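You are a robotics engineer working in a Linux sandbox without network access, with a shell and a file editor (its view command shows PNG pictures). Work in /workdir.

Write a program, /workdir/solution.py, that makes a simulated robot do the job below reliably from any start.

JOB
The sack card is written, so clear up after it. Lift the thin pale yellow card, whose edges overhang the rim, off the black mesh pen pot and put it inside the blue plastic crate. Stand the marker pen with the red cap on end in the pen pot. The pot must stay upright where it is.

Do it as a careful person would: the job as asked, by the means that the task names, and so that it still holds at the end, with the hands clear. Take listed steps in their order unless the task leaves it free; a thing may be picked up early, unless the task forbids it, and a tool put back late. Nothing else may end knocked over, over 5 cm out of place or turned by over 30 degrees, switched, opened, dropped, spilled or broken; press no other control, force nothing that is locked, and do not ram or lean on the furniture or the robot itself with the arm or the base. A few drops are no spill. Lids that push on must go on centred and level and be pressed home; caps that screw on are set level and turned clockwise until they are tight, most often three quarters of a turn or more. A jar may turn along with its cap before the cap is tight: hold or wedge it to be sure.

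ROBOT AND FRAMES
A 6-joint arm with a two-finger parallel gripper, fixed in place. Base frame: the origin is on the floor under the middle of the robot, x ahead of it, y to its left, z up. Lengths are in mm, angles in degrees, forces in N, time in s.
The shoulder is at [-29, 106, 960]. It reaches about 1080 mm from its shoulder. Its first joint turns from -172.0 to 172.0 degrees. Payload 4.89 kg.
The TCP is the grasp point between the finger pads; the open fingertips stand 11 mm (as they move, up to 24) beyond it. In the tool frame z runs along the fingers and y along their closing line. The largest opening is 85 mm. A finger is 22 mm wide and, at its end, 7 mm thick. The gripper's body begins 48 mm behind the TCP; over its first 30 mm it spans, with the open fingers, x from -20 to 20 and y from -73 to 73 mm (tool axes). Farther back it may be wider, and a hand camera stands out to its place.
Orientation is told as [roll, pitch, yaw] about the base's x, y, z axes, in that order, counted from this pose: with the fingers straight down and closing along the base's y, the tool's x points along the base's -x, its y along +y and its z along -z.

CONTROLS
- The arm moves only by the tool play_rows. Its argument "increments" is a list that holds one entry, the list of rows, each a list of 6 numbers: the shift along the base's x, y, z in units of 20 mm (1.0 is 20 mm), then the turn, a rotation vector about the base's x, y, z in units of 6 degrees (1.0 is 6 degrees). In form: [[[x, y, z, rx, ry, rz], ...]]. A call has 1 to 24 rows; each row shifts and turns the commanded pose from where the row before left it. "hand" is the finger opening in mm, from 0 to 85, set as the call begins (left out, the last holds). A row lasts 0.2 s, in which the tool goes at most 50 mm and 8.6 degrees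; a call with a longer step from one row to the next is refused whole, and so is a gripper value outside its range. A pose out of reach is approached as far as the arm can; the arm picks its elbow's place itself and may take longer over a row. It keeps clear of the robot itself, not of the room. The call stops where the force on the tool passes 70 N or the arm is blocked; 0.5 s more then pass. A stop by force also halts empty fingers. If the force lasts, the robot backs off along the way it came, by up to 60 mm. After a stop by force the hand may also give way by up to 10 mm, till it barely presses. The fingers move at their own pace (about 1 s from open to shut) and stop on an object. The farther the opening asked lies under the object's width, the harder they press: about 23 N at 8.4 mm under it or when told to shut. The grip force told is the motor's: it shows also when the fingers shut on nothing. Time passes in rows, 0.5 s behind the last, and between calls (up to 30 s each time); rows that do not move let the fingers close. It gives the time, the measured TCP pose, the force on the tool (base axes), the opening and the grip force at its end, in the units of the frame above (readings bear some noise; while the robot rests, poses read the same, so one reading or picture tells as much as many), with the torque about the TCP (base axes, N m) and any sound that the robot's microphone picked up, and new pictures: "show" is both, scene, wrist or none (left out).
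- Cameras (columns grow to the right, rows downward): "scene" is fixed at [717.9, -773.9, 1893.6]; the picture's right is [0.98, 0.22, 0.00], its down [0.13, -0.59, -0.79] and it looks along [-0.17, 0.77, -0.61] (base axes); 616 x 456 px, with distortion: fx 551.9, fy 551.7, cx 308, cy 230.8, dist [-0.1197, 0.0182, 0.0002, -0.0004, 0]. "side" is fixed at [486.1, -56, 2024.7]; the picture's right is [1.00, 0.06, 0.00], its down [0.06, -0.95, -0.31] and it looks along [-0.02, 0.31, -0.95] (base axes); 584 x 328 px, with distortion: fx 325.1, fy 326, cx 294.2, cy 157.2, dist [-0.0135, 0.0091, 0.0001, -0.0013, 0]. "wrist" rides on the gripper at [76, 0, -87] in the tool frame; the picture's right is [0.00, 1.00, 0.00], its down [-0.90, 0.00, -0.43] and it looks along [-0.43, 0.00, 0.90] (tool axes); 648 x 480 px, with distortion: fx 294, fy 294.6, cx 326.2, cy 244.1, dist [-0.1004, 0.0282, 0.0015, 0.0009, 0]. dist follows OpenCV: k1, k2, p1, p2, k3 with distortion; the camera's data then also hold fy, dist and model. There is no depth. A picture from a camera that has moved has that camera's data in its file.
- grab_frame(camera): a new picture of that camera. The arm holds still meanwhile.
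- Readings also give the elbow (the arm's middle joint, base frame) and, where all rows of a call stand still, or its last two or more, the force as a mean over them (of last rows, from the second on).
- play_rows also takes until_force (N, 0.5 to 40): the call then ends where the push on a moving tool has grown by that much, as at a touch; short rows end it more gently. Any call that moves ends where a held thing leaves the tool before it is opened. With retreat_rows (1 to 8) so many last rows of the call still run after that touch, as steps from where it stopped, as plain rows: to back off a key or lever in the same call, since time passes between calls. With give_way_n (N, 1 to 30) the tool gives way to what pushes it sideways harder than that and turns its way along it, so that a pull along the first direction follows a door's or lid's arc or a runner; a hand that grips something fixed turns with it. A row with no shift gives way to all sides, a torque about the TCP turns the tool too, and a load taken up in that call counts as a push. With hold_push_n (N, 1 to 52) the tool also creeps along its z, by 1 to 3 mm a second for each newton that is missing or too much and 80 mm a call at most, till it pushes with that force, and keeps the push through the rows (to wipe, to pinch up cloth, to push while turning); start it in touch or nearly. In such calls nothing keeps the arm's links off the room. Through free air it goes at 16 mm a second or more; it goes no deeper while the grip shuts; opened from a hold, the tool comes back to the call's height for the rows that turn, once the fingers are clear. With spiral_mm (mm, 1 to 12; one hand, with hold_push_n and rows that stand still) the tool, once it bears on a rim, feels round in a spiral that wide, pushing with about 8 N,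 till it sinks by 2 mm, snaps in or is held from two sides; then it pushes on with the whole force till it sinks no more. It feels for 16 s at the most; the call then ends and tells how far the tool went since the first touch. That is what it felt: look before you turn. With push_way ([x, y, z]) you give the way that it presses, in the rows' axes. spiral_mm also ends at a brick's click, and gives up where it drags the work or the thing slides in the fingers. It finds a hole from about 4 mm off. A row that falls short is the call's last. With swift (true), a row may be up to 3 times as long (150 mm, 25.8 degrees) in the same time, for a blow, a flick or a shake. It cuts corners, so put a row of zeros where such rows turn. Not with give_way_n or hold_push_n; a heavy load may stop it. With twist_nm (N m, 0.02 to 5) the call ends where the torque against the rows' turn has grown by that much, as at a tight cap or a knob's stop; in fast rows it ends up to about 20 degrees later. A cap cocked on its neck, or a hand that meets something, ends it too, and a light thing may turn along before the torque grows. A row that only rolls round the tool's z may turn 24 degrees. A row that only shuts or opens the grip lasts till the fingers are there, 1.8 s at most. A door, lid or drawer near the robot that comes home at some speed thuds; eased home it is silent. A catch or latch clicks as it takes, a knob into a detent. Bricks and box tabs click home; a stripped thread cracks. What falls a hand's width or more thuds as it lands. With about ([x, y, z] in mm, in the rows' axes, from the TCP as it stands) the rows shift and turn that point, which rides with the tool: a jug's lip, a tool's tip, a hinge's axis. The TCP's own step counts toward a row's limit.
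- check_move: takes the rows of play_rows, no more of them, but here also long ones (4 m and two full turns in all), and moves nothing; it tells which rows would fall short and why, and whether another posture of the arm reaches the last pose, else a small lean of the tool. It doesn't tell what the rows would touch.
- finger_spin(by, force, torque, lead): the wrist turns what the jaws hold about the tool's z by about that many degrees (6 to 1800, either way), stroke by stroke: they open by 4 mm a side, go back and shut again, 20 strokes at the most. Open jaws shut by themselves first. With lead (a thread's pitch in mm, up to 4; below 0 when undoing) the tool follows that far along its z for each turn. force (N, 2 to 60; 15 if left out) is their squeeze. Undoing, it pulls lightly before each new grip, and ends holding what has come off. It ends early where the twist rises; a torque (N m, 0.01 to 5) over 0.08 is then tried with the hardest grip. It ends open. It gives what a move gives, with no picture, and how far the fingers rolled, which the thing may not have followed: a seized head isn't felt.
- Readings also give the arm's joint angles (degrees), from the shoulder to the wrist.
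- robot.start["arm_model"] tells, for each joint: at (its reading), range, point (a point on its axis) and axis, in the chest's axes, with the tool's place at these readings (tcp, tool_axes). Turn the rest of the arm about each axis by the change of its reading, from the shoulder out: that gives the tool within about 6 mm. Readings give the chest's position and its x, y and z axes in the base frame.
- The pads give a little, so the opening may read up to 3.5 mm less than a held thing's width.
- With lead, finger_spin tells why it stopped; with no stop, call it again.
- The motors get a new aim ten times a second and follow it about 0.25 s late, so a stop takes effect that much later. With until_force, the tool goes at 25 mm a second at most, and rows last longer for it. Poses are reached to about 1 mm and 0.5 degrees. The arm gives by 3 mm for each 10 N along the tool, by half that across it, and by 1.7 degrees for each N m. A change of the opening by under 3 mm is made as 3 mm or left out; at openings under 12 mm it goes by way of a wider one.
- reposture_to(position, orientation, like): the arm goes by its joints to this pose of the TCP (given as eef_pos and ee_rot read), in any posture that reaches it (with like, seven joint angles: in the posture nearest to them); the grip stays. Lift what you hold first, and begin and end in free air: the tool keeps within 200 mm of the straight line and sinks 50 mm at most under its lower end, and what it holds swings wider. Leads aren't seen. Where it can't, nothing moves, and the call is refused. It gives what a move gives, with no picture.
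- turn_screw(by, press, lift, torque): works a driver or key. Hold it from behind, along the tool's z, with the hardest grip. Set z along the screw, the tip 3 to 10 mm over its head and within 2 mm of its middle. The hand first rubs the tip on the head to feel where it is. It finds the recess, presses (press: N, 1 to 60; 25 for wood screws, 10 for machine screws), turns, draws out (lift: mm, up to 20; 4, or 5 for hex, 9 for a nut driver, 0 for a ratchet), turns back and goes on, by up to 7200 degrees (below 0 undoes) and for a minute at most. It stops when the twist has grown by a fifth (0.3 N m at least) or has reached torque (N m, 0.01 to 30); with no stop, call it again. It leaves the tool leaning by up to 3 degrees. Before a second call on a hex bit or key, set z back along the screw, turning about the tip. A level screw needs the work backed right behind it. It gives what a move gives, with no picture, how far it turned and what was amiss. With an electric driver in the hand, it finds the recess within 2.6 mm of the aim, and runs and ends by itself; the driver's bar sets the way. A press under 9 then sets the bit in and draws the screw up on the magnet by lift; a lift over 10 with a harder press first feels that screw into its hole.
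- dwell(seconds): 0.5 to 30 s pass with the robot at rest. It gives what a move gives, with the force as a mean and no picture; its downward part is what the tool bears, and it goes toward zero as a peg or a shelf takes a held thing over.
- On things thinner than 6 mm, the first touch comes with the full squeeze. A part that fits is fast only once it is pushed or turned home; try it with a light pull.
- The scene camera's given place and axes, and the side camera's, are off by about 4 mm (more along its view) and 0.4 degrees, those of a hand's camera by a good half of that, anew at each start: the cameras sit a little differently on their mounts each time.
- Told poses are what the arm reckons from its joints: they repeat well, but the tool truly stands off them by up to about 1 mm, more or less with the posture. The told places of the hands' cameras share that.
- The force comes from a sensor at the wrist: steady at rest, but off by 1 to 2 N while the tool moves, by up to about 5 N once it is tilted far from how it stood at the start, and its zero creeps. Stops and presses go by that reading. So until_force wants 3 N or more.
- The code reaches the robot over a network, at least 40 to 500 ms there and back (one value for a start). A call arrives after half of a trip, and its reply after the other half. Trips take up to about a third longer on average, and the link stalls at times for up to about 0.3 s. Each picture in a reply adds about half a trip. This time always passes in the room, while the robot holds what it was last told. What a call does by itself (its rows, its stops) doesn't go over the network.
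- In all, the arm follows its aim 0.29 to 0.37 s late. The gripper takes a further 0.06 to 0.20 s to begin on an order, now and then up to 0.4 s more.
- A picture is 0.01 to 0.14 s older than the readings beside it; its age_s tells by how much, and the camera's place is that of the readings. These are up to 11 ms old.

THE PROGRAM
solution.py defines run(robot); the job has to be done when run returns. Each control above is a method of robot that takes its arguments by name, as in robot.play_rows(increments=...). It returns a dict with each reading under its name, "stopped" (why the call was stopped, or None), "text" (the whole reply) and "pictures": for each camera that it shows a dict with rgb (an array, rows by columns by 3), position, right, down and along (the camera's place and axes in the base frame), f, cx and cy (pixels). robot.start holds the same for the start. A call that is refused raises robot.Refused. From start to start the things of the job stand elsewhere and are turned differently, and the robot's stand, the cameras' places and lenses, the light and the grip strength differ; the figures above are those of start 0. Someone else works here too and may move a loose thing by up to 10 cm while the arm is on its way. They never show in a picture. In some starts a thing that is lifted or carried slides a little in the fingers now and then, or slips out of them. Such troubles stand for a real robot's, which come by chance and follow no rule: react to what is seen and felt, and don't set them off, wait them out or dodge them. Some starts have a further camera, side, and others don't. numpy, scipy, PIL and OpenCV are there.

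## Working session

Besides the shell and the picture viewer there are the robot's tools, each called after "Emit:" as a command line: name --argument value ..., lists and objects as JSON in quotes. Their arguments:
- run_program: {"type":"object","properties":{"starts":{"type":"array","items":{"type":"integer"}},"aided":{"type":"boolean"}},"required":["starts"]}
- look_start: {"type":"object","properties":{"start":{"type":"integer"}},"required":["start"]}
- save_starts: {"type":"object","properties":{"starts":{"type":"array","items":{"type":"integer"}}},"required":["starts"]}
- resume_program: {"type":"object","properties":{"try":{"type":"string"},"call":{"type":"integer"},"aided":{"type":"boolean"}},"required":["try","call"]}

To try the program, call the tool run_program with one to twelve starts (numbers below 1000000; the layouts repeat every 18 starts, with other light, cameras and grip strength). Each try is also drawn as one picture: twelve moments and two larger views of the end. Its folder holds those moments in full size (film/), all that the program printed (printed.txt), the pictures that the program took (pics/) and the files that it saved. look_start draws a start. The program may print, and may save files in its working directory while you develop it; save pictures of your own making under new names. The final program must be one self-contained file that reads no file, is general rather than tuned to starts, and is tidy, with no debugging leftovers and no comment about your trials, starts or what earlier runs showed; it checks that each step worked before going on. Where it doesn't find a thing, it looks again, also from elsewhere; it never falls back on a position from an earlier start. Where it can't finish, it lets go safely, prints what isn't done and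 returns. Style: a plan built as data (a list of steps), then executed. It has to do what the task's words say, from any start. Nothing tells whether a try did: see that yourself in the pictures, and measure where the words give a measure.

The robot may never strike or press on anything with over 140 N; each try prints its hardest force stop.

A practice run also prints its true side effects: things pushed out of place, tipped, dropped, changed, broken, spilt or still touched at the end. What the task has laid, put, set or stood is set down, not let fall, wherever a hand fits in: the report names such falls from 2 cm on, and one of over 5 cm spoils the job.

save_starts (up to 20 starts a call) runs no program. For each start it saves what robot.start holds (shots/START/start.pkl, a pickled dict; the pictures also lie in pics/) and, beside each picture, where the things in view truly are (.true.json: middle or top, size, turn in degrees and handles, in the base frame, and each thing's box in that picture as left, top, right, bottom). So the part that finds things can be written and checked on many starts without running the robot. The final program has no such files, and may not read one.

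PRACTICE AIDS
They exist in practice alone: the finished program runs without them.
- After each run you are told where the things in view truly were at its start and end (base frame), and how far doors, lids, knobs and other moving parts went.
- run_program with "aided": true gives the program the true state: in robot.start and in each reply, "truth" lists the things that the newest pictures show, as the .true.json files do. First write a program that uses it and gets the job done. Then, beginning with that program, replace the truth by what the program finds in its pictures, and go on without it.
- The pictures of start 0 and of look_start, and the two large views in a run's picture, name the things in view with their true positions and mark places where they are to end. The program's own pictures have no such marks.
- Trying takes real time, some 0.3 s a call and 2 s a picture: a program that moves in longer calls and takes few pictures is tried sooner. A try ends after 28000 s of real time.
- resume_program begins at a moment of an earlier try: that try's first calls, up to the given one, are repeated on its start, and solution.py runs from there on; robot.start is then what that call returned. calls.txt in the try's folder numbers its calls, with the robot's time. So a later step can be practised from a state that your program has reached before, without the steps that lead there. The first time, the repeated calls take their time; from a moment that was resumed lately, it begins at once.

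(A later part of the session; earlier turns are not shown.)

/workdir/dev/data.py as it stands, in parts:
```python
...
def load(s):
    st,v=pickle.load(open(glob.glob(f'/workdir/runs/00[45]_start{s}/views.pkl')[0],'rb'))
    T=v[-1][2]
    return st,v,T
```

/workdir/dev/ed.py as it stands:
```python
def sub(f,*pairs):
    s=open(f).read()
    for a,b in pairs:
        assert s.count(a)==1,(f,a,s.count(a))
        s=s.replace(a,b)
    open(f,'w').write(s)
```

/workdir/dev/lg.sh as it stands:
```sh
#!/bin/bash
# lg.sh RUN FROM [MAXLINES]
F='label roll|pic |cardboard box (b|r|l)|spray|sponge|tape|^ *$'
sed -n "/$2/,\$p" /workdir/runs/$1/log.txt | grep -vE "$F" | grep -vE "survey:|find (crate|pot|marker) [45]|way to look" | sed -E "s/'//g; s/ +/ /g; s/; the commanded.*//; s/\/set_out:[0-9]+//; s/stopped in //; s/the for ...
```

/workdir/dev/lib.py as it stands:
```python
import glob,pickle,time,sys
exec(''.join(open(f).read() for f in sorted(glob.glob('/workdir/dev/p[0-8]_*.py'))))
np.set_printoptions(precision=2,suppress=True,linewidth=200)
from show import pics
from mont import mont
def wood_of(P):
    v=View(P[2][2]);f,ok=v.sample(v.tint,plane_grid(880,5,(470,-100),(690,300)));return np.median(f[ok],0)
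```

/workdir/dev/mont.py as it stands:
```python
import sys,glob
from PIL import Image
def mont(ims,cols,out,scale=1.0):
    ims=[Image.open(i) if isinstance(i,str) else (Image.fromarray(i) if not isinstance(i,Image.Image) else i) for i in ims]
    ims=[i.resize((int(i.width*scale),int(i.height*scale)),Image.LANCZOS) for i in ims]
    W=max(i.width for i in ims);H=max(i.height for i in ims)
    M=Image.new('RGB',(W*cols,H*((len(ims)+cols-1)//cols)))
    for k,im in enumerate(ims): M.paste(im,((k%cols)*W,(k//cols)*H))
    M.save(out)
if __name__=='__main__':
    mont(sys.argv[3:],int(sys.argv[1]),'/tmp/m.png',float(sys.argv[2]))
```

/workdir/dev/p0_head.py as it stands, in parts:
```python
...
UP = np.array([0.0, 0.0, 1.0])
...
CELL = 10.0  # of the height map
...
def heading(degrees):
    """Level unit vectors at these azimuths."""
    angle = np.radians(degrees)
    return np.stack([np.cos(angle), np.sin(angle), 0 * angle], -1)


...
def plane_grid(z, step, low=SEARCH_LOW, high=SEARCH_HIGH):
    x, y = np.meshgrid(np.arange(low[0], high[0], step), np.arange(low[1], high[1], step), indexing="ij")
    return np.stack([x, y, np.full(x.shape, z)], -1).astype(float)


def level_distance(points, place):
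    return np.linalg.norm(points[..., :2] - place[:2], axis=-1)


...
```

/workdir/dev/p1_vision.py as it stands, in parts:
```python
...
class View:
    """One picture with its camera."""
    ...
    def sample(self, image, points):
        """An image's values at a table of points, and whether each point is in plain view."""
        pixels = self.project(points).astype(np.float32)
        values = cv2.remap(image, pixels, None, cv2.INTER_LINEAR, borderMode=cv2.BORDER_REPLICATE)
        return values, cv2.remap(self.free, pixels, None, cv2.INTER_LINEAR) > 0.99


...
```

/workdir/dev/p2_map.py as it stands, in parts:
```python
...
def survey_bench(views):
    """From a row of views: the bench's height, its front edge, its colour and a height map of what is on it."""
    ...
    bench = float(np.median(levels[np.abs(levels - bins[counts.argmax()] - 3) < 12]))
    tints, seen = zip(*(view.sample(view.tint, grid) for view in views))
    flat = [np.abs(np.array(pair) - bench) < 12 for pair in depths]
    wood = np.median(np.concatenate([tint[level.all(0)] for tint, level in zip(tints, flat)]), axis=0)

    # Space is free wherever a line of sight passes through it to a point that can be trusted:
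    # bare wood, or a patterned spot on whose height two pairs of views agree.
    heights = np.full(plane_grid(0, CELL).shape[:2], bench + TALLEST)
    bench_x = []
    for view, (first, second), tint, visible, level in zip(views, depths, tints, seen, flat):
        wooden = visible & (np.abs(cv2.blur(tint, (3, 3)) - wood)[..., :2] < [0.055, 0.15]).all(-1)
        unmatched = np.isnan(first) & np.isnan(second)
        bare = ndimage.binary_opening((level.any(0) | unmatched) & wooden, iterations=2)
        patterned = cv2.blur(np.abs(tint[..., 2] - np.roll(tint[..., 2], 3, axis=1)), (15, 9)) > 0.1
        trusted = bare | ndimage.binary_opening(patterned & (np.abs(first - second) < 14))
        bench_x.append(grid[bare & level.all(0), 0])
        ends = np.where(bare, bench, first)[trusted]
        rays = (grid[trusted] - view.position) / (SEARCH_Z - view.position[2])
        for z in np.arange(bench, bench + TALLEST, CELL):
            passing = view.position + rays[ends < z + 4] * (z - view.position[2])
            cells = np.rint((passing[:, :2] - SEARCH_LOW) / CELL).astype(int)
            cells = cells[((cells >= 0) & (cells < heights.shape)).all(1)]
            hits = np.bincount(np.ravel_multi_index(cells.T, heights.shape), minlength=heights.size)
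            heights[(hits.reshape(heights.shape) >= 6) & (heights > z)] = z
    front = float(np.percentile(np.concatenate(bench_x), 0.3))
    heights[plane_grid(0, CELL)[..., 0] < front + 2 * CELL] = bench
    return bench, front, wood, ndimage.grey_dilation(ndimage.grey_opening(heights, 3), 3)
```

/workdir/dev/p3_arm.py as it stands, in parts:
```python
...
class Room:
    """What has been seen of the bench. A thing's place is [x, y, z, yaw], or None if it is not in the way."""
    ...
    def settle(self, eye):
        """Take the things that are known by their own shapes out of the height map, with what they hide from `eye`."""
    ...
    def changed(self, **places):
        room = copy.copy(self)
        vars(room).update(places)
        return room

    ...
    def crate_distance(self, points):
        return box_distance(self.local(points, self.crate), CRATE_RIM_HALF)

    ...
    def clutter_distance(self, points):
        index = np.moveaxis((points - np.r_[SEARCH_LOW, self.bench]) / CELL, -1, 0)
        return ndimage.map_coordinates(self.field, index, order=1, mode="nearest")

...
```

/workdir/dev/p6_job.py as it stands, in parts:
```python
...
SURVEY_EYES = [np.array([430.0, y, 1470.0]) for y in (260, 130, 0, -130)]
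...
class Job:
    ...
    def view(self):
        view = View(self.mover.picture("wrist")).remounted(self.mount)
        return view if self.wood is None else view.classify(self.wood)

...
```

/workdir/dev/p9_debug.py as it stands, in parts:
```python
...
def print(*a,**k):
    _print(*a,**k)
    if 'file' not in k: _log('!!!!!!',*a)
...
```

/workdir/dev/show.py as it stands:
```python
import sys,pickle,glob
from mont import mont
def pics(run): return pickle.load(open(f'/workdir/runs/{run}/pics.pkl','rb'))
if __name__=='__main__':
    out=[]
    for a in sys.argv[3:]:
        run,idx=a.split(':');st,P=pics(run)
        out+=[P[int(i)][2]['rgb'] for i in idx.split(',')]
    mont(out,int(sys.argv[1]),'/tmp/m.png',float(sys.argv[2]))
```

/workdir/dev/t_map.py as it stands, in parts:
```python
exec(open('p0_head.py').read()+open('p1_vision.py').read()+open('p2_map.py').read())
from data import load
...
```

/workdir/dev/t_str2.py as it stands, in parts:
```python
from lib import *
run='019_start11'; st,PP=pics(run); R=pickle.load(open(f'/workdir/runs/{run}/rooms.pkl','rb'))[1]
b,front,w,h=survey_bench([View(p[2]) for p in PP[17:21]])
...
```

Emit:
run_program --starts '[48,49,50,51,52,53,55,59]' --aided true

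```text
start 48: the program ran to its end; ended at 579 s after 426 calls; force stops 0; side effects: marker on the floor; picture: runs/021_start48/film.png
truly, at the start (base frame, mm): sack card middle [534.0, 244.0, 978.0], turned 169.0 degrees; plastic crate middle [648.0, 696.0, 965.0], turned -158.0 degrees; marker pen middle [644.0, 27.0, 889.0], turned 174.0 degrees; pen pot middle [534.0, 244.0, 929.0], turned 169.0 degrees
truly, at the end (base frame, mm): sack card middle [703.0, 678.0, 892.0], turned -145.0 degrees; plastic crate middle [648.0, 696.0, 965.0], turned -158.0 degrees; marker pen middle [286.0, 104.0, 8.0], turned 0.0 degrees; pen pot middle [534.0, 244.0, 929.0], turned 169.0 degrees; cardboard box left flap middle [828.0, 267.0, 1083.0], turned to 7.0 degrees (shut -90.0, open 60.0); wrapped tape roll middle [960.0, 450.0, 928.0], turned 0.0 degrees
truly, parts that move: cardboard box front flap turns from -90 (shut) to 60 (open) degrees: 6 at the start, 6 to 6 on the way, 6 at the end; cardboard box left flap turns from -90 (shut) to 60 (open) degrees: 7 at the start, 7 to 7 on the way, 7 at the end; cardboard box right flap turns from -90 (shut) to 60 (open) degrees: 5 at the start, 5 to 5 on the way, 5 at the end; cardboard box back flap turns from -90 (shut) to 60 (open) degrees: 4 at the start, 4 to 4 on the way, 4 at the end; left supplies bench drawer slides from 0 (shut) to 385 (open) mm: 0 at the start, 0 to 0 on the way, 0 at the end; spray bottle trigger turns from 0 (shut) to 20 (open) degrees: -0 at the start, -0 to -0 on the way, -0 at the end; right supplies bench drawer slides from 0 (shut) to 385 (open) mm: 0 at the start, 0 to 0 on the way, 0 at the end
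lay the card down: stopped in row 10: the held thing left the tool; the commanded pose is now the measured one
grip the marker and lift it: stopped in row 6: the held thing left the tool; the commanded pose is now the measured one
stand the marker on the pot's floor: TEST DROP at [ 610.5   83.6 1050.8]
stand the marker on the pot's floor: TEST DROP at [ 565.4  108.7 1118.3]
find the marker: the marker was not found
find the marker: the marker was not found
find the marker: the marker was not found
find the marker: the marker was not found
Done: put the card inside the crate
NOT done: stand the marker in the pot

start 49: the program ran to its end; ended at 777 s after 429 calls; force stops 0; side effects: none; picture: runs/021_start49/film.png
truly, at the start (base frame, mm): sack card middle [618.0, 133.0, 978.0], turned 91.0 degrees; plastic crate middle [610.0, 652.0, 965.0], turned 117.0 degrees; marker pen middle [507.0, 275.0, 889.0], turned -6.0 degrees; pen pot middle [618.0, 133.0, 929.0], turned 91.0 degrees; label roll middle [498.0, -60.0, 932.0], turned 0.0 degrees; label roll middle [548.0, -170.0, 932.0], turned 0.0 degrees; cardboard box front flap middle [692.0, 150.0, 1087.0], turned to 6.0 degrees (shut -90.0, open 60.0)
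truly, at the end (base frame, mm): sack card middle [667.0, 627.0, 892.0], turned 96.0 degrees; plastic crate middle [610.0, 652.0, 965.0], turned 117.0 degrees; marker pen middle [629.0, 124.0, 949.0], turned -26.0 degrees; pen pot middle [618.0, 133.0, 929.0], turned 91.0 degrees; cardboard box front flap middle [693.0, 150.0, 1087.0], turned to 6.0 degrees (shut -90.0, open 60.0); cardboard box left flap middle [780.0, 267.0, 1083.0], turned to 7.0 degrees (shut -90.0, open 60.0); cardboard box right flap middle [778.0, 34.0, 1083.0], turned to 5.0 degrees (shut -90.0, open 60.0); cardboard box back flap middle [864.0, 149.0, 1088.0], turned to 4.0 degrees (shut -90.0, open 60.0); label roll middle [498.0, -60.0, 932.0], turned 0.0 degrees; cardboard box middle [779.0, 150.0, 961.0], turned -90.0 degrees; label roll middle [548.0, -170.0, 932.0], turned 0.0 degrees
truly, parts that move: cardboard box front flap turns from -90 (shut) to 60 (open) degrees: 6 at the start, 6 to 6 on the way, 6 at the end; cardboard box left flap turns from -90 (shut) to 60 (open) degrees: 7 at the start, 7 to 7 on the way, 7 at the end; cardboard box right flap turns from -90 (shut) to 60 (open) degrees: 5 at the start, 5 to 5 on the way, 5 at the end; cardboard box back flap turns from -90 (shut) to 60 (open) degrees: 4 at the start, 4 to 4 on the way, 4 at the end; spray bottle trigger turns from 0 (shut) to 20 (open) degrees: -0 at the start, -0 to -0 on the way, -0 at the end; left supplies bench drawer slides from 0 (shut) to 385 (open) mm: 0 at the start, 0 to 0 on the way, 0 at the end; right supplies bench drawer slides from 0 (shut) to 385 (open) mm: 0 at the start, 0 to 0 on the way, 0 at the end
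stand the marker on the pot's floor: TEST DROP at [ 569.6  260.7 1031.3]
make sure that the cap can be reached: the marker is not where it was seen
make sure that the cap can be reached: the marker is not where it was seen
make sure that the cap can be reached: the marker is not where it was seen
stand the marker on the pot's floor: TEST DROP at [ 567.2  260.9 1016. ]
stand the marker on the pot's floor: TEST DROP at [ 517.   272.5 1071.4]
Done: put the card inside the crate
Done: stand the marker in the pot

start 50: the program ran to its end; ended at 377 s after 223 calls; force stops 0; side effects: none; picture: runs/021_start50/film.png
truly, at the start (base frame, mm): sack card middle [549.0, 372.0, 978.0], turned 178.0 degrees; plastic crate middle [774.0, 669.0, 965.0], turned -6.0 degrees; marker pen middle [612.0, 179.0, 889.0], turned -54.0 degrees; pen pot middle [549.0, 372.0, 929.0], turned 178.0 degrees
truly, at the end (base frame, mm): sack card middle [751.0, 708.0, 892.0], turned -179.0 degrees; plastic crate middle [774.0, 669.0, 965.0], turned -6.0 degrees; marker pen middle [564.0, 378.0, 950.0], turned 29.0 degrees; pen pot middle [549.0, 372.0, 929.0], turned 178.0 degrees
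truly, parts that move: cardboard box front flap turns from -90 (shut) to 60 (open) degrees: 6 at the start, 6 to 6 on the way, 6 at the end; cardboard box left flap turns from -90 (shut) to 60 (open) degrees: 7 at the start, 7 to 7 on the way, 7 at the end; left supplies bench drawer slides from 0 (shut) to 385 (open) mm: 0 at the start, 0 to 0 on the way, 0 at the end; cardboard box right flap turns from -90 (shut) to 60 (open) degrees: 5 at the start, 5 to 5 on the way, 5 at the end; cardboard box back flap turns from -90 (shut) to 60 (open) degrees: 4 at the start, 4 to 4 on the way, 4 at the end; right supplies bench drawer slides from 0 (shut) to 385 (open) mm: 0 at the start, 0 to 0 on the way, 0 at the end
stand the marker on the pot's floor: TEST DROP at [ 619.   286.1 1083.6]
stand the marker on the pot's floor: TEST DROP at [ 648.3  253.1 1108.1]
stand the marker on the pot's floor: TEST DROP at [ 679.7  319.4 1041.4]
Done: put the card inside the crate
Done: stand the marker in the pot

start 51: the program ran to its end; ended at 606 s after 342 calls; force stops 0; side effects: none; picture: runs/021_start51/film.png
truly, at the start (base frame, mm): sack card middle [484.0, 142.0, 978.0], turned 66.0 degrees; plastic crate middle [567.0, 551.0, 965.0], turned -121.0 degrees; marker pen middle [596.0, 62.0, 889.0], turned -116.0 degrees; pen pot middle [484.0, 142.0, 929.0], turned 66.0 degrees
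truly, at the end (base frame, mm): sack card middle [570.0, 490.0, 892.0], turned 55.0 degrees; plastic crate middle [567.0, 551.0, 965.0], turned -121.0 degrees; marker pen middle [483.0, 138.0, 951.0], turned 18.0 degrees; pen pot middle [484.0, 142.0, 929.0], turned 66.0 degrees; cardboard box front flap middle [692.0, 150.0, 1087.0], turned to 6.0 degrees (shut -90.0, open 60.0); cardboard box left flap middle [778.0, 267.0, 1083.0], turned to 7.0 degrees (shut -90.0, open 60.0); cardboard box right flap middle [778.0, 34.0, 1083.0], turned to 5.0 degrees (shut -90.0, open 60.0)
truly, parts that move: cardboard box front flap turns from -90 (shut) to 60 (open) degrees: 6 at the start, 6 to 6 on the way, 6 at the end; cardboard box left flap turns from -90 (shut) to 60 (open) degrees: 7 at the start, 7 to 7 on the way, 7 at the end; cardboard box right flap turns from -90 (shut) to 60 (open) degrees: 5 at the start, 5 to 5 on the way, 5 at the end; cardboard box back flap turns from -90 (shut) to 60 (open) degrees: 4 at the start, 4 to 4 on the way, 4 at the end; spray bottle trigger turns from 0 (shut) to 20 (open) degrees: -0 at the start, -0 to -0 on the way, -0 at the end
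grip the marker and lift it: the marker is not between the fingers
stand the marker on the pot's floor: TEST DROP at [ 534.3    7.6 1020.9]
grip the marker and lift it: something is in the way
stand the marker on the pot's floor: TEST DROP at [ 525.7  -74.6 1000.1]
grip the marker and lift it: the fingers did not shut on the marker
grip the marker and lift it: the fingers did not shut on the marker
grip the marker and lift it: the fingers did not shut on the marker
stand the marker on the pot's floor: TEST DROP at [ 524.6   64.2 1071.5]
Done: put the card inside the crate
Done: stand the marker in the pot

start 52: the program ran to its end; ended at 535 s after 291 calls; force stops 0; side effects: none; picture: runs/021_start52/film.png
truly, at the start (base frame, mm): sack card middle [525.0, 303.0, 978.0], turned 21.0 degrees; plastic crate middle [654.0, 594.0, 965.0], turned 86.0 degrees; marker pen middle [567.0, 144.0, 889.0], turned 82.0 degrees; pen pot middle [525.0, 303.0, 929.0], turned 21.0 degrees; cardboard box front flap middle [692.0, 150.0, 1087.0], turned to 6.0 degrees (shut -90.0, open 60.0)
truly, at the end (base frame, mm): sack card middle [654.0, 647.0, 892.0], turned 38.0 degrees; plastic crate middle [654.0, 594.0, 965.0], turned 86.0 degrees; marker pen middle [521.0, 302.0, 951.0], turned -46.0 degrees; pen pot middle [524.0, 303.0, 929.0], turned 21.0 degrees; cardboard box front flap middle [692.0, 150.0, 1087.0], turned to 6.0 degrees (shut -90.0, open 60.0); cardboard box left flap middle [778.0, 267.0, 1083.0], turned to 7.0 degrees (shut -90.0, open 60.0)
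truly, parts that move: cardboard box front flap turns from -90 (shut) to 60 (open) degrees: 6 at the start, 6 to 6 on the way, 6 at the end; cardboard box left flap turns from -90 (shut) to 60 (open) degrees: 7 at the start, 7 to 7 on the way, 7 at the end; cardboard box right flap turns from -90 (shut) to 60 (open) degrees: 5 at the start, 5 to 5 on the way, 5 at the end; cardboard box back flap turns from -90 (shut) to 60 (open) degrees: 4 at the start, 4 to 4 on the way, 4 at the end; left supplies bench drawer slides from 0 (shut) to 385 (open) mm: 0 at the start, 0 to 0 on the way, 0 at the end; spray bottle trigger turns from 0 (shut) to 20 (open) degrees: -0 at the start, -0 to -0 on the way, -0 at the end
grip the marker and lift it: the marker is not between the fingers
stand the marker on the pot's floor: TEST DROP at [ 539.7  138.1 1069.4]
stand the marker on the pot's floor: TEST DROP at [ 565.   277.2 1125.1]
stand the marker on the pot's floor: TEST DROP at [572.7 143.5 988.1]
Done: put the card inside the crate
Done: stand the marker in the pot

start 53: the program ran to its end; ended at 586 s after 333 calls; force stops 0; side effects: none; picture: runs/021_start53/film.png
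truly, at the start (base frame, mm): sack card middle [626.0, -64.0, 978.0], turned 26.0 degrees; plastic crate middle [589.0, 521.0, 965.0], turned 80.0 degrees; marker pen middle [476.0, -71.0, 889.0], turned 24.0 degrees; pen pot middle [626.0, -64.0, 929.0], turned 26.0 degrees
truly, at the end (base frame, mm): sack card middle [599.0, 500.0, 892.0], turned 94.0 degrees; plastic crate middle [589.0, 521.0, 965.0], turned 80.0 degrees; marker pen middle [642.0, -67.0, 951.0], turned -9.0 degrees; pen pot middle [626.0, -64.0, 929.0], turned 26.0 degrees; cardboard box front flap middle [742.0, 50.0, 1087.0], turned to 6.0 degrees (shut -90.0, open 60.0); cardboard box right flap middle [828.0, -66.0, 1083.0], turned to 5.0 degrees (shut -90.0, open 60.0); cardboard box left flap middle [828.0, 167.0, 1083.0], turned to 7.0 degrees (shut -90.0, open 60.0); label roll middle [548.0, -239.0, 932.0], turned 0.0 degrees; cardboard box middle [828.0, 50.0, 961.0], turned -90.0 degrees; cardboard box back flap middle [913.0, 50.0, 1088.0], turned to 4.0 degrees (shut -90.0, open 60.0)
truly, parts that move: cardboard box front flap turns from -90 (shut) to 60 (open) degrees: 6 at the start, 6 to 6 on the way, 6 at the end; cardboard box left flap turns from -90 (shut) to 60 (open) degrees: 7 at the start, 7 to 7 on the way, 7 at the end; cardboard box right flap turns from -90 (shut) to 60 (open) degrees: 5 at the start, 5 to 5 on the way, 5 at the end; cardboard box back flap turns from -90 (shut) to 60 (open) degrees: 4 at the start, 4 to 4 on the way, 4 at the end; spray bottle trigger turns from 0 (shut) to 20 (open) degrees: -0 at the start, -0 to -0 on the way, -0 at the end
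grip the marker and lift it: the marker is not between the fingers
stand the marker on the pot's floor: TEST DROP at [ 578.7   42.5 1065.4]
stand the marker on the pot's floor: TEST DROP at [ 570.    72.6 1094.2]
stand the marker on the pot's floor: TEST DROP at [ 586.1   94.2 1046.5]
Done: put the card inside the crate
Done: stand the marker in the pot

start 55: the program ran to its end; ended at 427 s after 248 calls; force stops 0; side effects: none; picture: runs/021_start55/film.png
truly, at the start (base frame, mm): sack card middle [584.0, -16.0, 978.0], turned -100.0 degrees; plastic crate middle [654.0, 544.0, 965.0], turned 3.0 degrees; marker pen middle [493.0, 160.0, 889.0], turned -92.0 degrees; pen pot middle [584.0, -16.0, 929.0], turned -100.0 degrees; cardboard box front flap middle [742.0, 50.0, 1087.0], turned to 6.0 degrees (shut -90.0, open 60.0)
truly, at the end (base frame, mm): sack card middle [659.0, 535.0, 892.0], turned -37.0 degrees; plastic crate middle [654.0, 544.0, 965.0], turned 3.0 degrees; marker pen middle [598.0, -26.0, 949.0], turned -38.0 degrees; pen pot middle [585.0, -17.0, 929.0], turned -100.0 degrees; cardboard box front flap middle [742.0, 50.0, 1087.0], turned to 6.0 degrees (shut -90.0, open 60.0); cardboard box left flap middle [828.0, 167.0, 1083.0], turned to 7.0 degrees (shut -90.0, open 60.0); cardboard box right flap middle [828.0, -66.0, 1083.0], turned to 5.0 degrees (shut -90.0, open 60.0); label roll middle [629.0, -200.0, 932.0], turned 0.0 degrees; cardboard box middle [828.0, 50.0, 961.0], turned -90.0 degrees; cardboard box back flap middle [913.0, 50.0, 1088.0], turned to 4.0 degrees (shut -90.0, open 60.0)
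truly, parts that move: cardboard box front flap turns from -90 (shut) to 60 (open) degrees: 6 at the start, 6 to 6 on the way, 6 at the end; cardboard box left flap turns from -90 (shut) to 60 (open) degrees: 7 at the start, 7 to 7 on the way, 7 at the end; cardboard box right flap turns from -90 (shut) to 60 (open) degrees: 5 at the start, 5 to 5 on the way, 5 at the end; cardboard box back flap turns from -90 (shut) to 60 (open) degrees: 4 at the start, 4 to 4 on the way, 4 at the end; spray bottle trigger turns from 0 (shut) to 20 (open) degrees: -0 at the start, -0 to -0 on the way, -0 at the end
stand the marker on the pot's floor: stopped in row 5: the held thing left the tool; the commanded pose is now the measured one
stand the marker on the pot's floor: TEST DROP at [ 569.   103.8 1039.5]
grip the marker and lift it: stopped in row 6: the held thing left the tool; the commanded pose is now the measured one
stand the marker on the pot's floor: TEST DROP at [ 595.1  122.4 1004.9]
Done: put the card inside the crate
Done: stand the marker in the pot

start 59: the program ran to its end; ended at 365 s after 211 calls; force stops 0; side effects: none; picture: runs/021_start59/film.png
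truly, at the start (base frame, mm): sack card middle [626.0, 191.0, 978.0], turned -119.0 degrees; plastic crate middle [529.0, 566.0, 965.0], turned 71.0 degrees; marker pen middle [511.0, 218.0, 889.0], turned -86.0 degrees; pen pot middle [626.0, 191.0, 929.0], turned -119.0 degrees; cardboard box front flap middle [692.0, 150.0, 1087.0], turned to 6.0 degrees (shut -90.0, open 60.0); cardboard box right flap middle [778.0, 34.0, 1083.0], turned to 5.0 degrees (shut -90.0, open 60.0); label roll middle [573.0, -100.0, 932.0], turned 0.0 degrees; label roll middle [623.0, -210.0, 932.0], turned 0.0 degrees; cardboard box left flap middle [778.0, 267.0, 1083.0], turned to 7.0 degrees (shut -90.0, open 60.0)
truly, at the end (base frame, mm): sack card middle [553.0, 527.0, 892.0], turned -104.0 degrees; plastic crate middle [529.0, 566.0, 965.0], turned 71.0 degrees; marker pen middle [594.0, 1.0, 888.0], turned -55.0 degrees; pen pot middle [626.0, 191.0, 929.0], turned -118.0 degrees; label roll middle [573.0, -100.0, 932.0], turned 0.0 degrees; cardboard box right flap middle [778.0, 34.0, 1083.0], turned to 5.0 degrees (shut -90.0, open 60.0); label roll middle [623.0, -210.0, 932.0], turned 0.0 degrees; sponge middle [728.0, -170.0, 896.0]; cardboard box front flap middle [692.0, 150.0, 1087.0], turned to 6.0 degrees (shut -90.0, open 60.0); cardboard box middle [778.0, 150.0, 961.0], turned -90.0 degrees; spray bottle trigger middle [898.0, -133.0, 1105.0], turned to -0.0 degrees (shut 0.0, open 20.0); spray bottle middle [898.0, -170.0, 1015.0], turned -90.0 degrees; cardboard box back flap middle [863.0, 150.0, 1088.0], turned to 4.0 degrees (shut -90.0, open 60.0); right supplies bench drawer middle [565.0, -229.0, 759.0], slid to 0.0 (shut 0.0, open 385.0);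 cardboard box left flap middle [778.0, 267.0, 1083.0], turned to 7.0 degrees (shut -90.0, open 60.0); mug middle [498.0, -430.0, 927.0], turned -60.0 degrees
truly, parts that move: cardboard box front flap turns from -90 (shut) to 60 (open) degrees: 6 at the start, 6 to 6 on the way, 6 at the end; cardboard box right flap turns from -90 (shut) to 60 (open) degrees: 5 at the start, 5 to 5 on the way, 5 at the end; cardboard box left flap turns from -90 (shut) to 60 (open) degrees: 7 at the start, 7 to 7 on the way, 7 at the end; cardboard box back flap turns from -90 (shut) to 60 (open) degrees: 4 at the start, 4 to 4 on the way, 4 at the end; spray bottle trigger turns from 0 (shut) to 20 (open) degrees: -0 at the start, -0 to -0 on the way, -0 at the end; right supplies bench drawer slides from 0 (shut) to 385 (open) mm: 0 at the start, 0 to 0 on the way, 0 at the end
grip the marker and lift it: the marker is not between the fingers
stand the marker on the pot's floor: TEST DROP at [ 542.    78.1 1067.2]
grip the marker and lift it: something is in the way
grip the marker and lift it: something is in the way
grip the marker and lift it: something is in the way
grip the marker and lift it: something is in the way
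Done: put the card inside the crate
NOT done: stand the marker in the pot
```

```bash
cd /workdir/dev; ./lg.sh 021_start59 'TEST DROP' 200 | grep -vE "find_marker|HELD|survey" | head -22 | cut -c1-150;  python3 t_room.py 021_start59:-1 021_start51:4; grep -n "pic .*take_marker" ../runs/021_start59/log.txt | head -4
```

```text
!!!!!! stand the marker on the pots floor: TEST DROP at [ 542. 78.1 1067.2]
 234.6 free_marker:1378/measure:1237 18 {hand: 85.0} [ 608. 1.7 1086.4] w 85.2 F [0.7, 0.5, 0.1] g 0.0 
 find marker 1 [617.8 -35.6 889.4 125. ] score 1.00 mid [592.2 0.9 889.4]
 239.3 take_marker:1386/_set_out:1534 15 {hand: 34.0} [ 628. -41.2 1021.6] w 34.4 F [-0.4, 0.1, 1.5] g 0.0 
 way grip the marker #0 of 4 cost 14.4 az 171 dip 72
 CHECK stays True score 0.99 off 1.8
 243.7 take_marker:1390 8 {until_force: 7.0} [628.4 -41. 954.2] w 34.4 F [0.2, 1.1, 1.7] g 0.1 row 6: touch
!!!!!! grip the marker and lift it: something is in the way
 245.9 recover:1184 7 [ 627.7 -41.6 1021.8] w 34.4 F [-0.8, 0.2, 0.5] g 0.0 
 274.4 free_marker:1378/measure:1237 18 {hand: 85.0} [ 608.3 1.4 1086.3] w 85.2 F [0.1, 0.3, -0.4] g 0.0 
 find marker 1 [618. -35.7 889.4 124.8] score 0.99 mid [592.6 0.9 889.4]
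 278.9 take_marker:1386/_set_out:1534 14 {hand: 34.0} [ 628.3 -41.2 1022.4] w 34.0 F [-0.1, -0.3, 0.6] g 0.1 
 way grip the marker #0 of 4 cost 14.5 az 178 dip 72
 CHECK stays True score 1.00 off 1.4
 283.4 take_marker:1390 8 {until_force: 7.0} [629. -40.4 952.7] w 34.0 F [0.4, 0.0, 0.6] g 0.1 row 6: touch
!!!!!! grip the marker and lift it: something is in the way
 285.6 recover:1184 7 [ 627.9 -41. 1022.7] w 34.0 F [-0.3, 0.0, 0.7] g 0.0 
 314.2 free_marker:1378/measure:1237 18 {hand: 85.0} [ 607.1 1.2 1086.7] w 85.2 F [0.6, 0.4, -0.1] g 0.0 
 find marker 1 [617.4 -35.6 889.4 124.9] score 0.99 mid [592. 0.9 889.4]
 318.9 take_marker:1386/_set_out:1534 15 {hand: 34.0} [ 628.2 -41.4 1022.7] w 34.0 F [-0.4, 0.2, 0.8] g 0.0 
 way grip the marker #0 of 4 cost 14.4 az 171 dip 72
 CHECK stays True score 1.00 off 1.5
95:      pic 23 wrist take_marker:1388/view:1197
100:      pic 24 wrist take_marker:1392/view:1197
125:      pic 33 wrist take_marker:1388/view:1197
129:      pic 34 wrist take_marker:1392/view:1197
```

View /tmp/m.png

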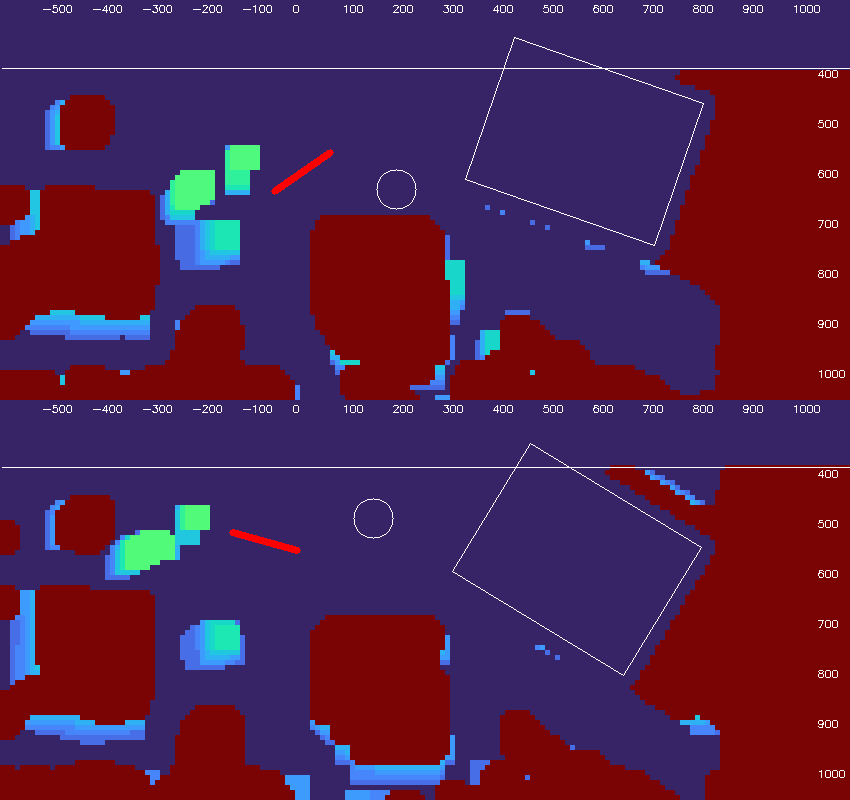

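```bash
cd /workdir/dev; cat > t_bare.py <<'EOF'
from lib import *
out=[]
for a in sys.argv[1:]:
    run,i=a.split(':'); st,P=pics(run); v=View(P[int(i)][2]); wood=wood_of(P)
    grid=plane_grid(880,2.,(380,-500),(820,300)); t,seen=v.sample(v.tint,grid); rgb,_=v.sample(v.rgb,grid); d=cv2.blur(t,(3,3))-wood
    cm=lambda x,lo,hi:cv2.applyColorMap(np.clip((x-lo)/(hi-lo)*255,0,255).astype(np.uint8),cv2.COLORMAP_TURBO)[...,::-1]
    w=(np.abs(d)[...,:2]<[0.055,0.15]).all(-1)
    out+=[np.clip(rgb*1.2,0,255).astype(np.uint8),cm(d[...,0],-0.1,0.1),cm(d[...,1],-0.25,0.25),(rgb*(0.35+0.8*w[...,None])).clip(0,255).astype(np.uint8)]
mont(out,4,'/tmp/m.png')
EOF
python3 t_bare.py 021_start59:0 021_start59:1 021_start51:0 021_start49:1 020_start47:0
```

```text
(no output)
```

View /tmp/m.png

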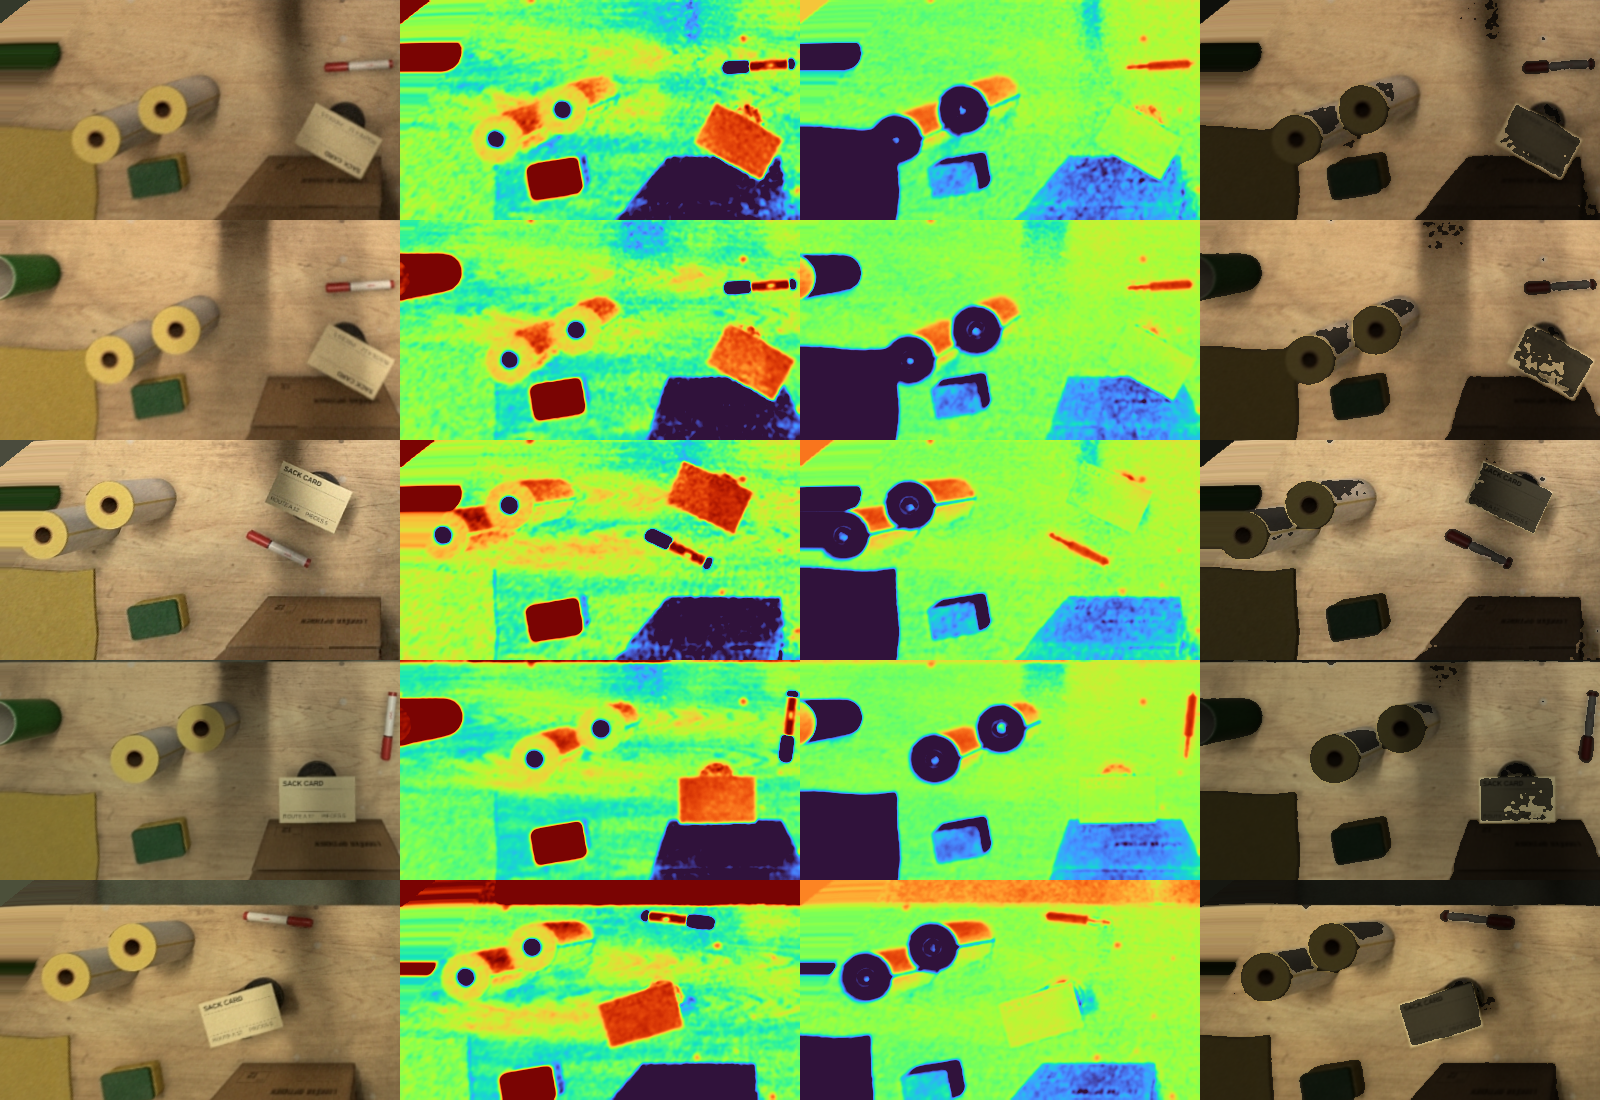

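```bash
cd /workdir/dev; python3 - <<'EOF'
from show import pics
st,P=pics('021_start59'); print([ (t['name'],t['size']) for t in st['truth'] if 'size' in t][:14])
EOF
python3 - <<'EOF'
from ed import sub
sub('p2_map.py',
('''    bench_x = []
    for view,''','''    bench_x, open_spots = [], []
    for view,'''),
('''        wooden = visible & (np.abs(cv2.blur(tint, (3, 3)) - wood)[..., :2] < [0.055, 0.15]).all(-1)
''','''        colour = (cv2.blur(tint, (3, 3)) - wood)[..., :2]
        wooden = visible & ((colour > [-0.055, -0.15]) & (colour < [0.055, BLUE_HIGH])).all(-1)
'''),
('''        bench_x.append(grid[bare & level.all(0), 0])
''','''        bench_x.append(grid[bare & level.all(0), 0])
        open_spots.append(view.sample(view.free, grid)[1] & wooden)
'''))
s=open('p2_map.py').read()
s=s[:s.index("    front = float(np.percentile")]+'''    front = float(np.percentile(np.concatenate(bench_x), 0.3))
    cells = plane_grid(0, CELL)
    heights[cells[..., 0] < front + 2 * CELL] = bench
    heights = ndimage.grey_dilation(ndimage.grey_opening(heights, 3), 3)

    # A pale side can pass for wood, so a thing counts as wide as it looks from the most nearly overhead view.
    steepest = np.argmin([level_distance(cells, view.position) for view in views], 0)
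    covered = ~np.choose(steepest, [spots[::5, ::5][:cells.shape[0], :cells.shape[1]] for spots in open_spots])
    covered &= cells[..., 0] > front + CELL
    for _ in range(GROW):
        heights = np.where(covered, ndimage.grey_dilation(heights, 3), heights)
    return bench, front, wood, heights
'''
open('/tmp/p2_try.py','w').write(s)
EOF
cat > t_map4.py <<'EOF'
from lib import *
from multiprocessing import Pool
exec(open(sys.argv[1]).read())
runs=[d.split('/')[-1] for d in sorted(glob.glob('/workdir/runs/02[01]*')+glob.glob('/workdir/runs/019*'))]
def one(a):
    global BLUE_HIGH,GROW
    run,BLUE_HIGH,GROW=a
    st,P=pics(run); R=pickle.load(open(f'/workdir/runs/{run}/rooms.pkl','rb'))[0]
    b,front,w,h=survey_bench([View(p[2]) for p in P[:4]])
    room=Room(b,front,h).changed(**{k:R[k] for k in('pot','crate','card','marker')}); room.settle(min(SURVEY_EYES,key=lambda e:abs(e[1]-room.pot[1])))
    T=P[5][3]; rolls=[v[:3] for k,v in T.items() if 'label' in k]; roll=max(rolls,key=lambda v:v[1])
    rim=roll*[1,1,0]+984*UP+42*heading(np.arange(0,360,20.))
    cells=plane_grid(0,CELL); box=T['cardboard box']
    free=(cells[...,0]<box[0]-110)&(cells[...,1]<700)&(cells[...,1]>-150)&(np.min([level_distance(cells,r) for r in rolls],0)>75)&(room.crate_distance(cells)>35)
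    return room.clutter_distance(rim).max(),int((free&(room.heights>b+10)).sum()),room.heights
if __name__=='__main__':
  with Pool(4) as p:
    for cfg in eval(sys.argv[2]):
        r=p.map(one,[(run,*cfg) for run in runs]); print(cfg,'miss',[int(x[0]) for x in r],'\n   false',[x[1] for x in r])
    mont([cv2.resize(cv2.applyColorMap(np.clip((x[2][10:70,:140]-850)/320*255,0,255).astype(np.uint8),cv2.COLORMAP_TURBO)[...,::-1],None,fx=2,fy=2,interpolation=cv2.INTER_NEAREST) for x in r],4,'/tmp/m.png')
EOF
nproc; time python3 t_map4.py /tmp/p2_try.py "[(0.15,0),(0.08,0),(0.15,3),(0.08,3)]"
```

```text
[('sack card', [127.0, 76.0, 0.0]), ('plastic crate', [400.0, 300.0, 170.0]), ('marker pen', [135.0, 20.0, 18.0]), ('pen pot', [80.0, 80.0, 98.0]), ('label roll', [80.0, 80.0, 104.0]), ('label roll', [80.0, 80.0, 104.0])]
2multiprocessing.pool.RemoteTraceback: 
"""
Traceback (most recent call last):
  File "/workdir/dev/t_map4.py", line 11, in one
    T=P[5][3]; rolls=[v[:3] for k,v in T.items() if 'label' in k]; roll=max(rolls,key=lambda v:v[1])
                                                                        ~~~^^^^^^^^^^^^^^^^^^^^^^^^^
ValueError: max() iterable argument is empty
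"""

The above exception was the direct cause of the following exception:

Traceback (most recent call last):
  File "/workdir/dev/t_map4.py", line 19, in <module>
    r=p.map(one,[(run,*cfg) for run in runs]); print(cfg,'miss',[int(x[0]) for x in r],'\n   false',[x[1] for x in r])
ValueError: max() iterable argument is empty

real	0m21.936s
user	0m40.734s
sys	0m1.956s
```

```bash
cd /workdir/dev; sed -i "s/T=P\[5\]\[3\]; rolls=\[v\[:3\] for k,v in T.items() if 'label' in k\];/T=dict(P[-1][3]); T.update(P[5][3]); rolls=[v[:3] for k,v in T.items() if 'label' in k] or [np.array([500,-400,0.])];/; s/box=T\['cardboard box'\]/box=[front+396]/; s/Pool(4)/Pool(2)/; s/+42\*heading/+40*heading/" t_map4.py; time python3 t_map4.py /tmp/p2_try.py "[(0.15,0),(0.08,0),(0.15,3),(0.08,3)]"
```

```text
(0.15, 0) miss [30, 40, 18, 36, 30, 31, 13, 22, 23, 20, 21, 30, 40, 19, 47, 31, 69, 28, 20, 28, 20, 25, 18, 54, 30, 31, 20, 49] 
   false [0, 0, 37, 27, 0, 0, 10, 0, 56, 0, 0, 0, 8, 7, 0, 0, 0, 14, 17, 0, 10, 80, 37, 28, 0, 23, 0, 5]
(0.08, 0) miss [20, 20, 18, 18, 20, 16, 13, 22, 18, 12, 15, 13, 14, 16, 23, 17, 36, 27, 20, 27, 16, 25, 18, 39, 20, 18, 11, 25] 
   false [0, 0, 37, 27, 0, 0, 10, 0, 56, 0, 0, 0, 8, 7, 0, 0, 0, 14, 17, 0, 10, 80, 37, 28, 0, 23, 0, 6]
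(0.15, 3) miss [21, 20, 16, 17, 18, 18, 11, 6, 11, 5, 13, 21, 16, 9, 18, 13, 45, 20, 15, 15, 9, 20, 13, 36, 15, 16, 5, 20] 
   false [0, 0, 60, 30, 2, 14, 16, 0, 56, 0, 4, 1, 14, 61, 0, 0, 0, 14, 17, 0, 10, 120, 74, 30, 0, 40, 0, 60]
(0.08, 3) miss [12, 18, 13, 13, 14, 16, 11, 6, 11, 4, 13, 10, 11, 9, 13, 12, 10, 10, 12, 15, 0, 17, 11, 10, 15, 16, 0, 13] 
   false [0, 0, 60, 30, 2, 14, 16, 0, 56, 0, 4, 1, 14, 62, 0, 0, 0, 14, 17, 0, 10, 120, 74, 31, 0, 44, 0, 60]
real	2m55.126s
user	5m12.819s
sys	0m3.767s
```

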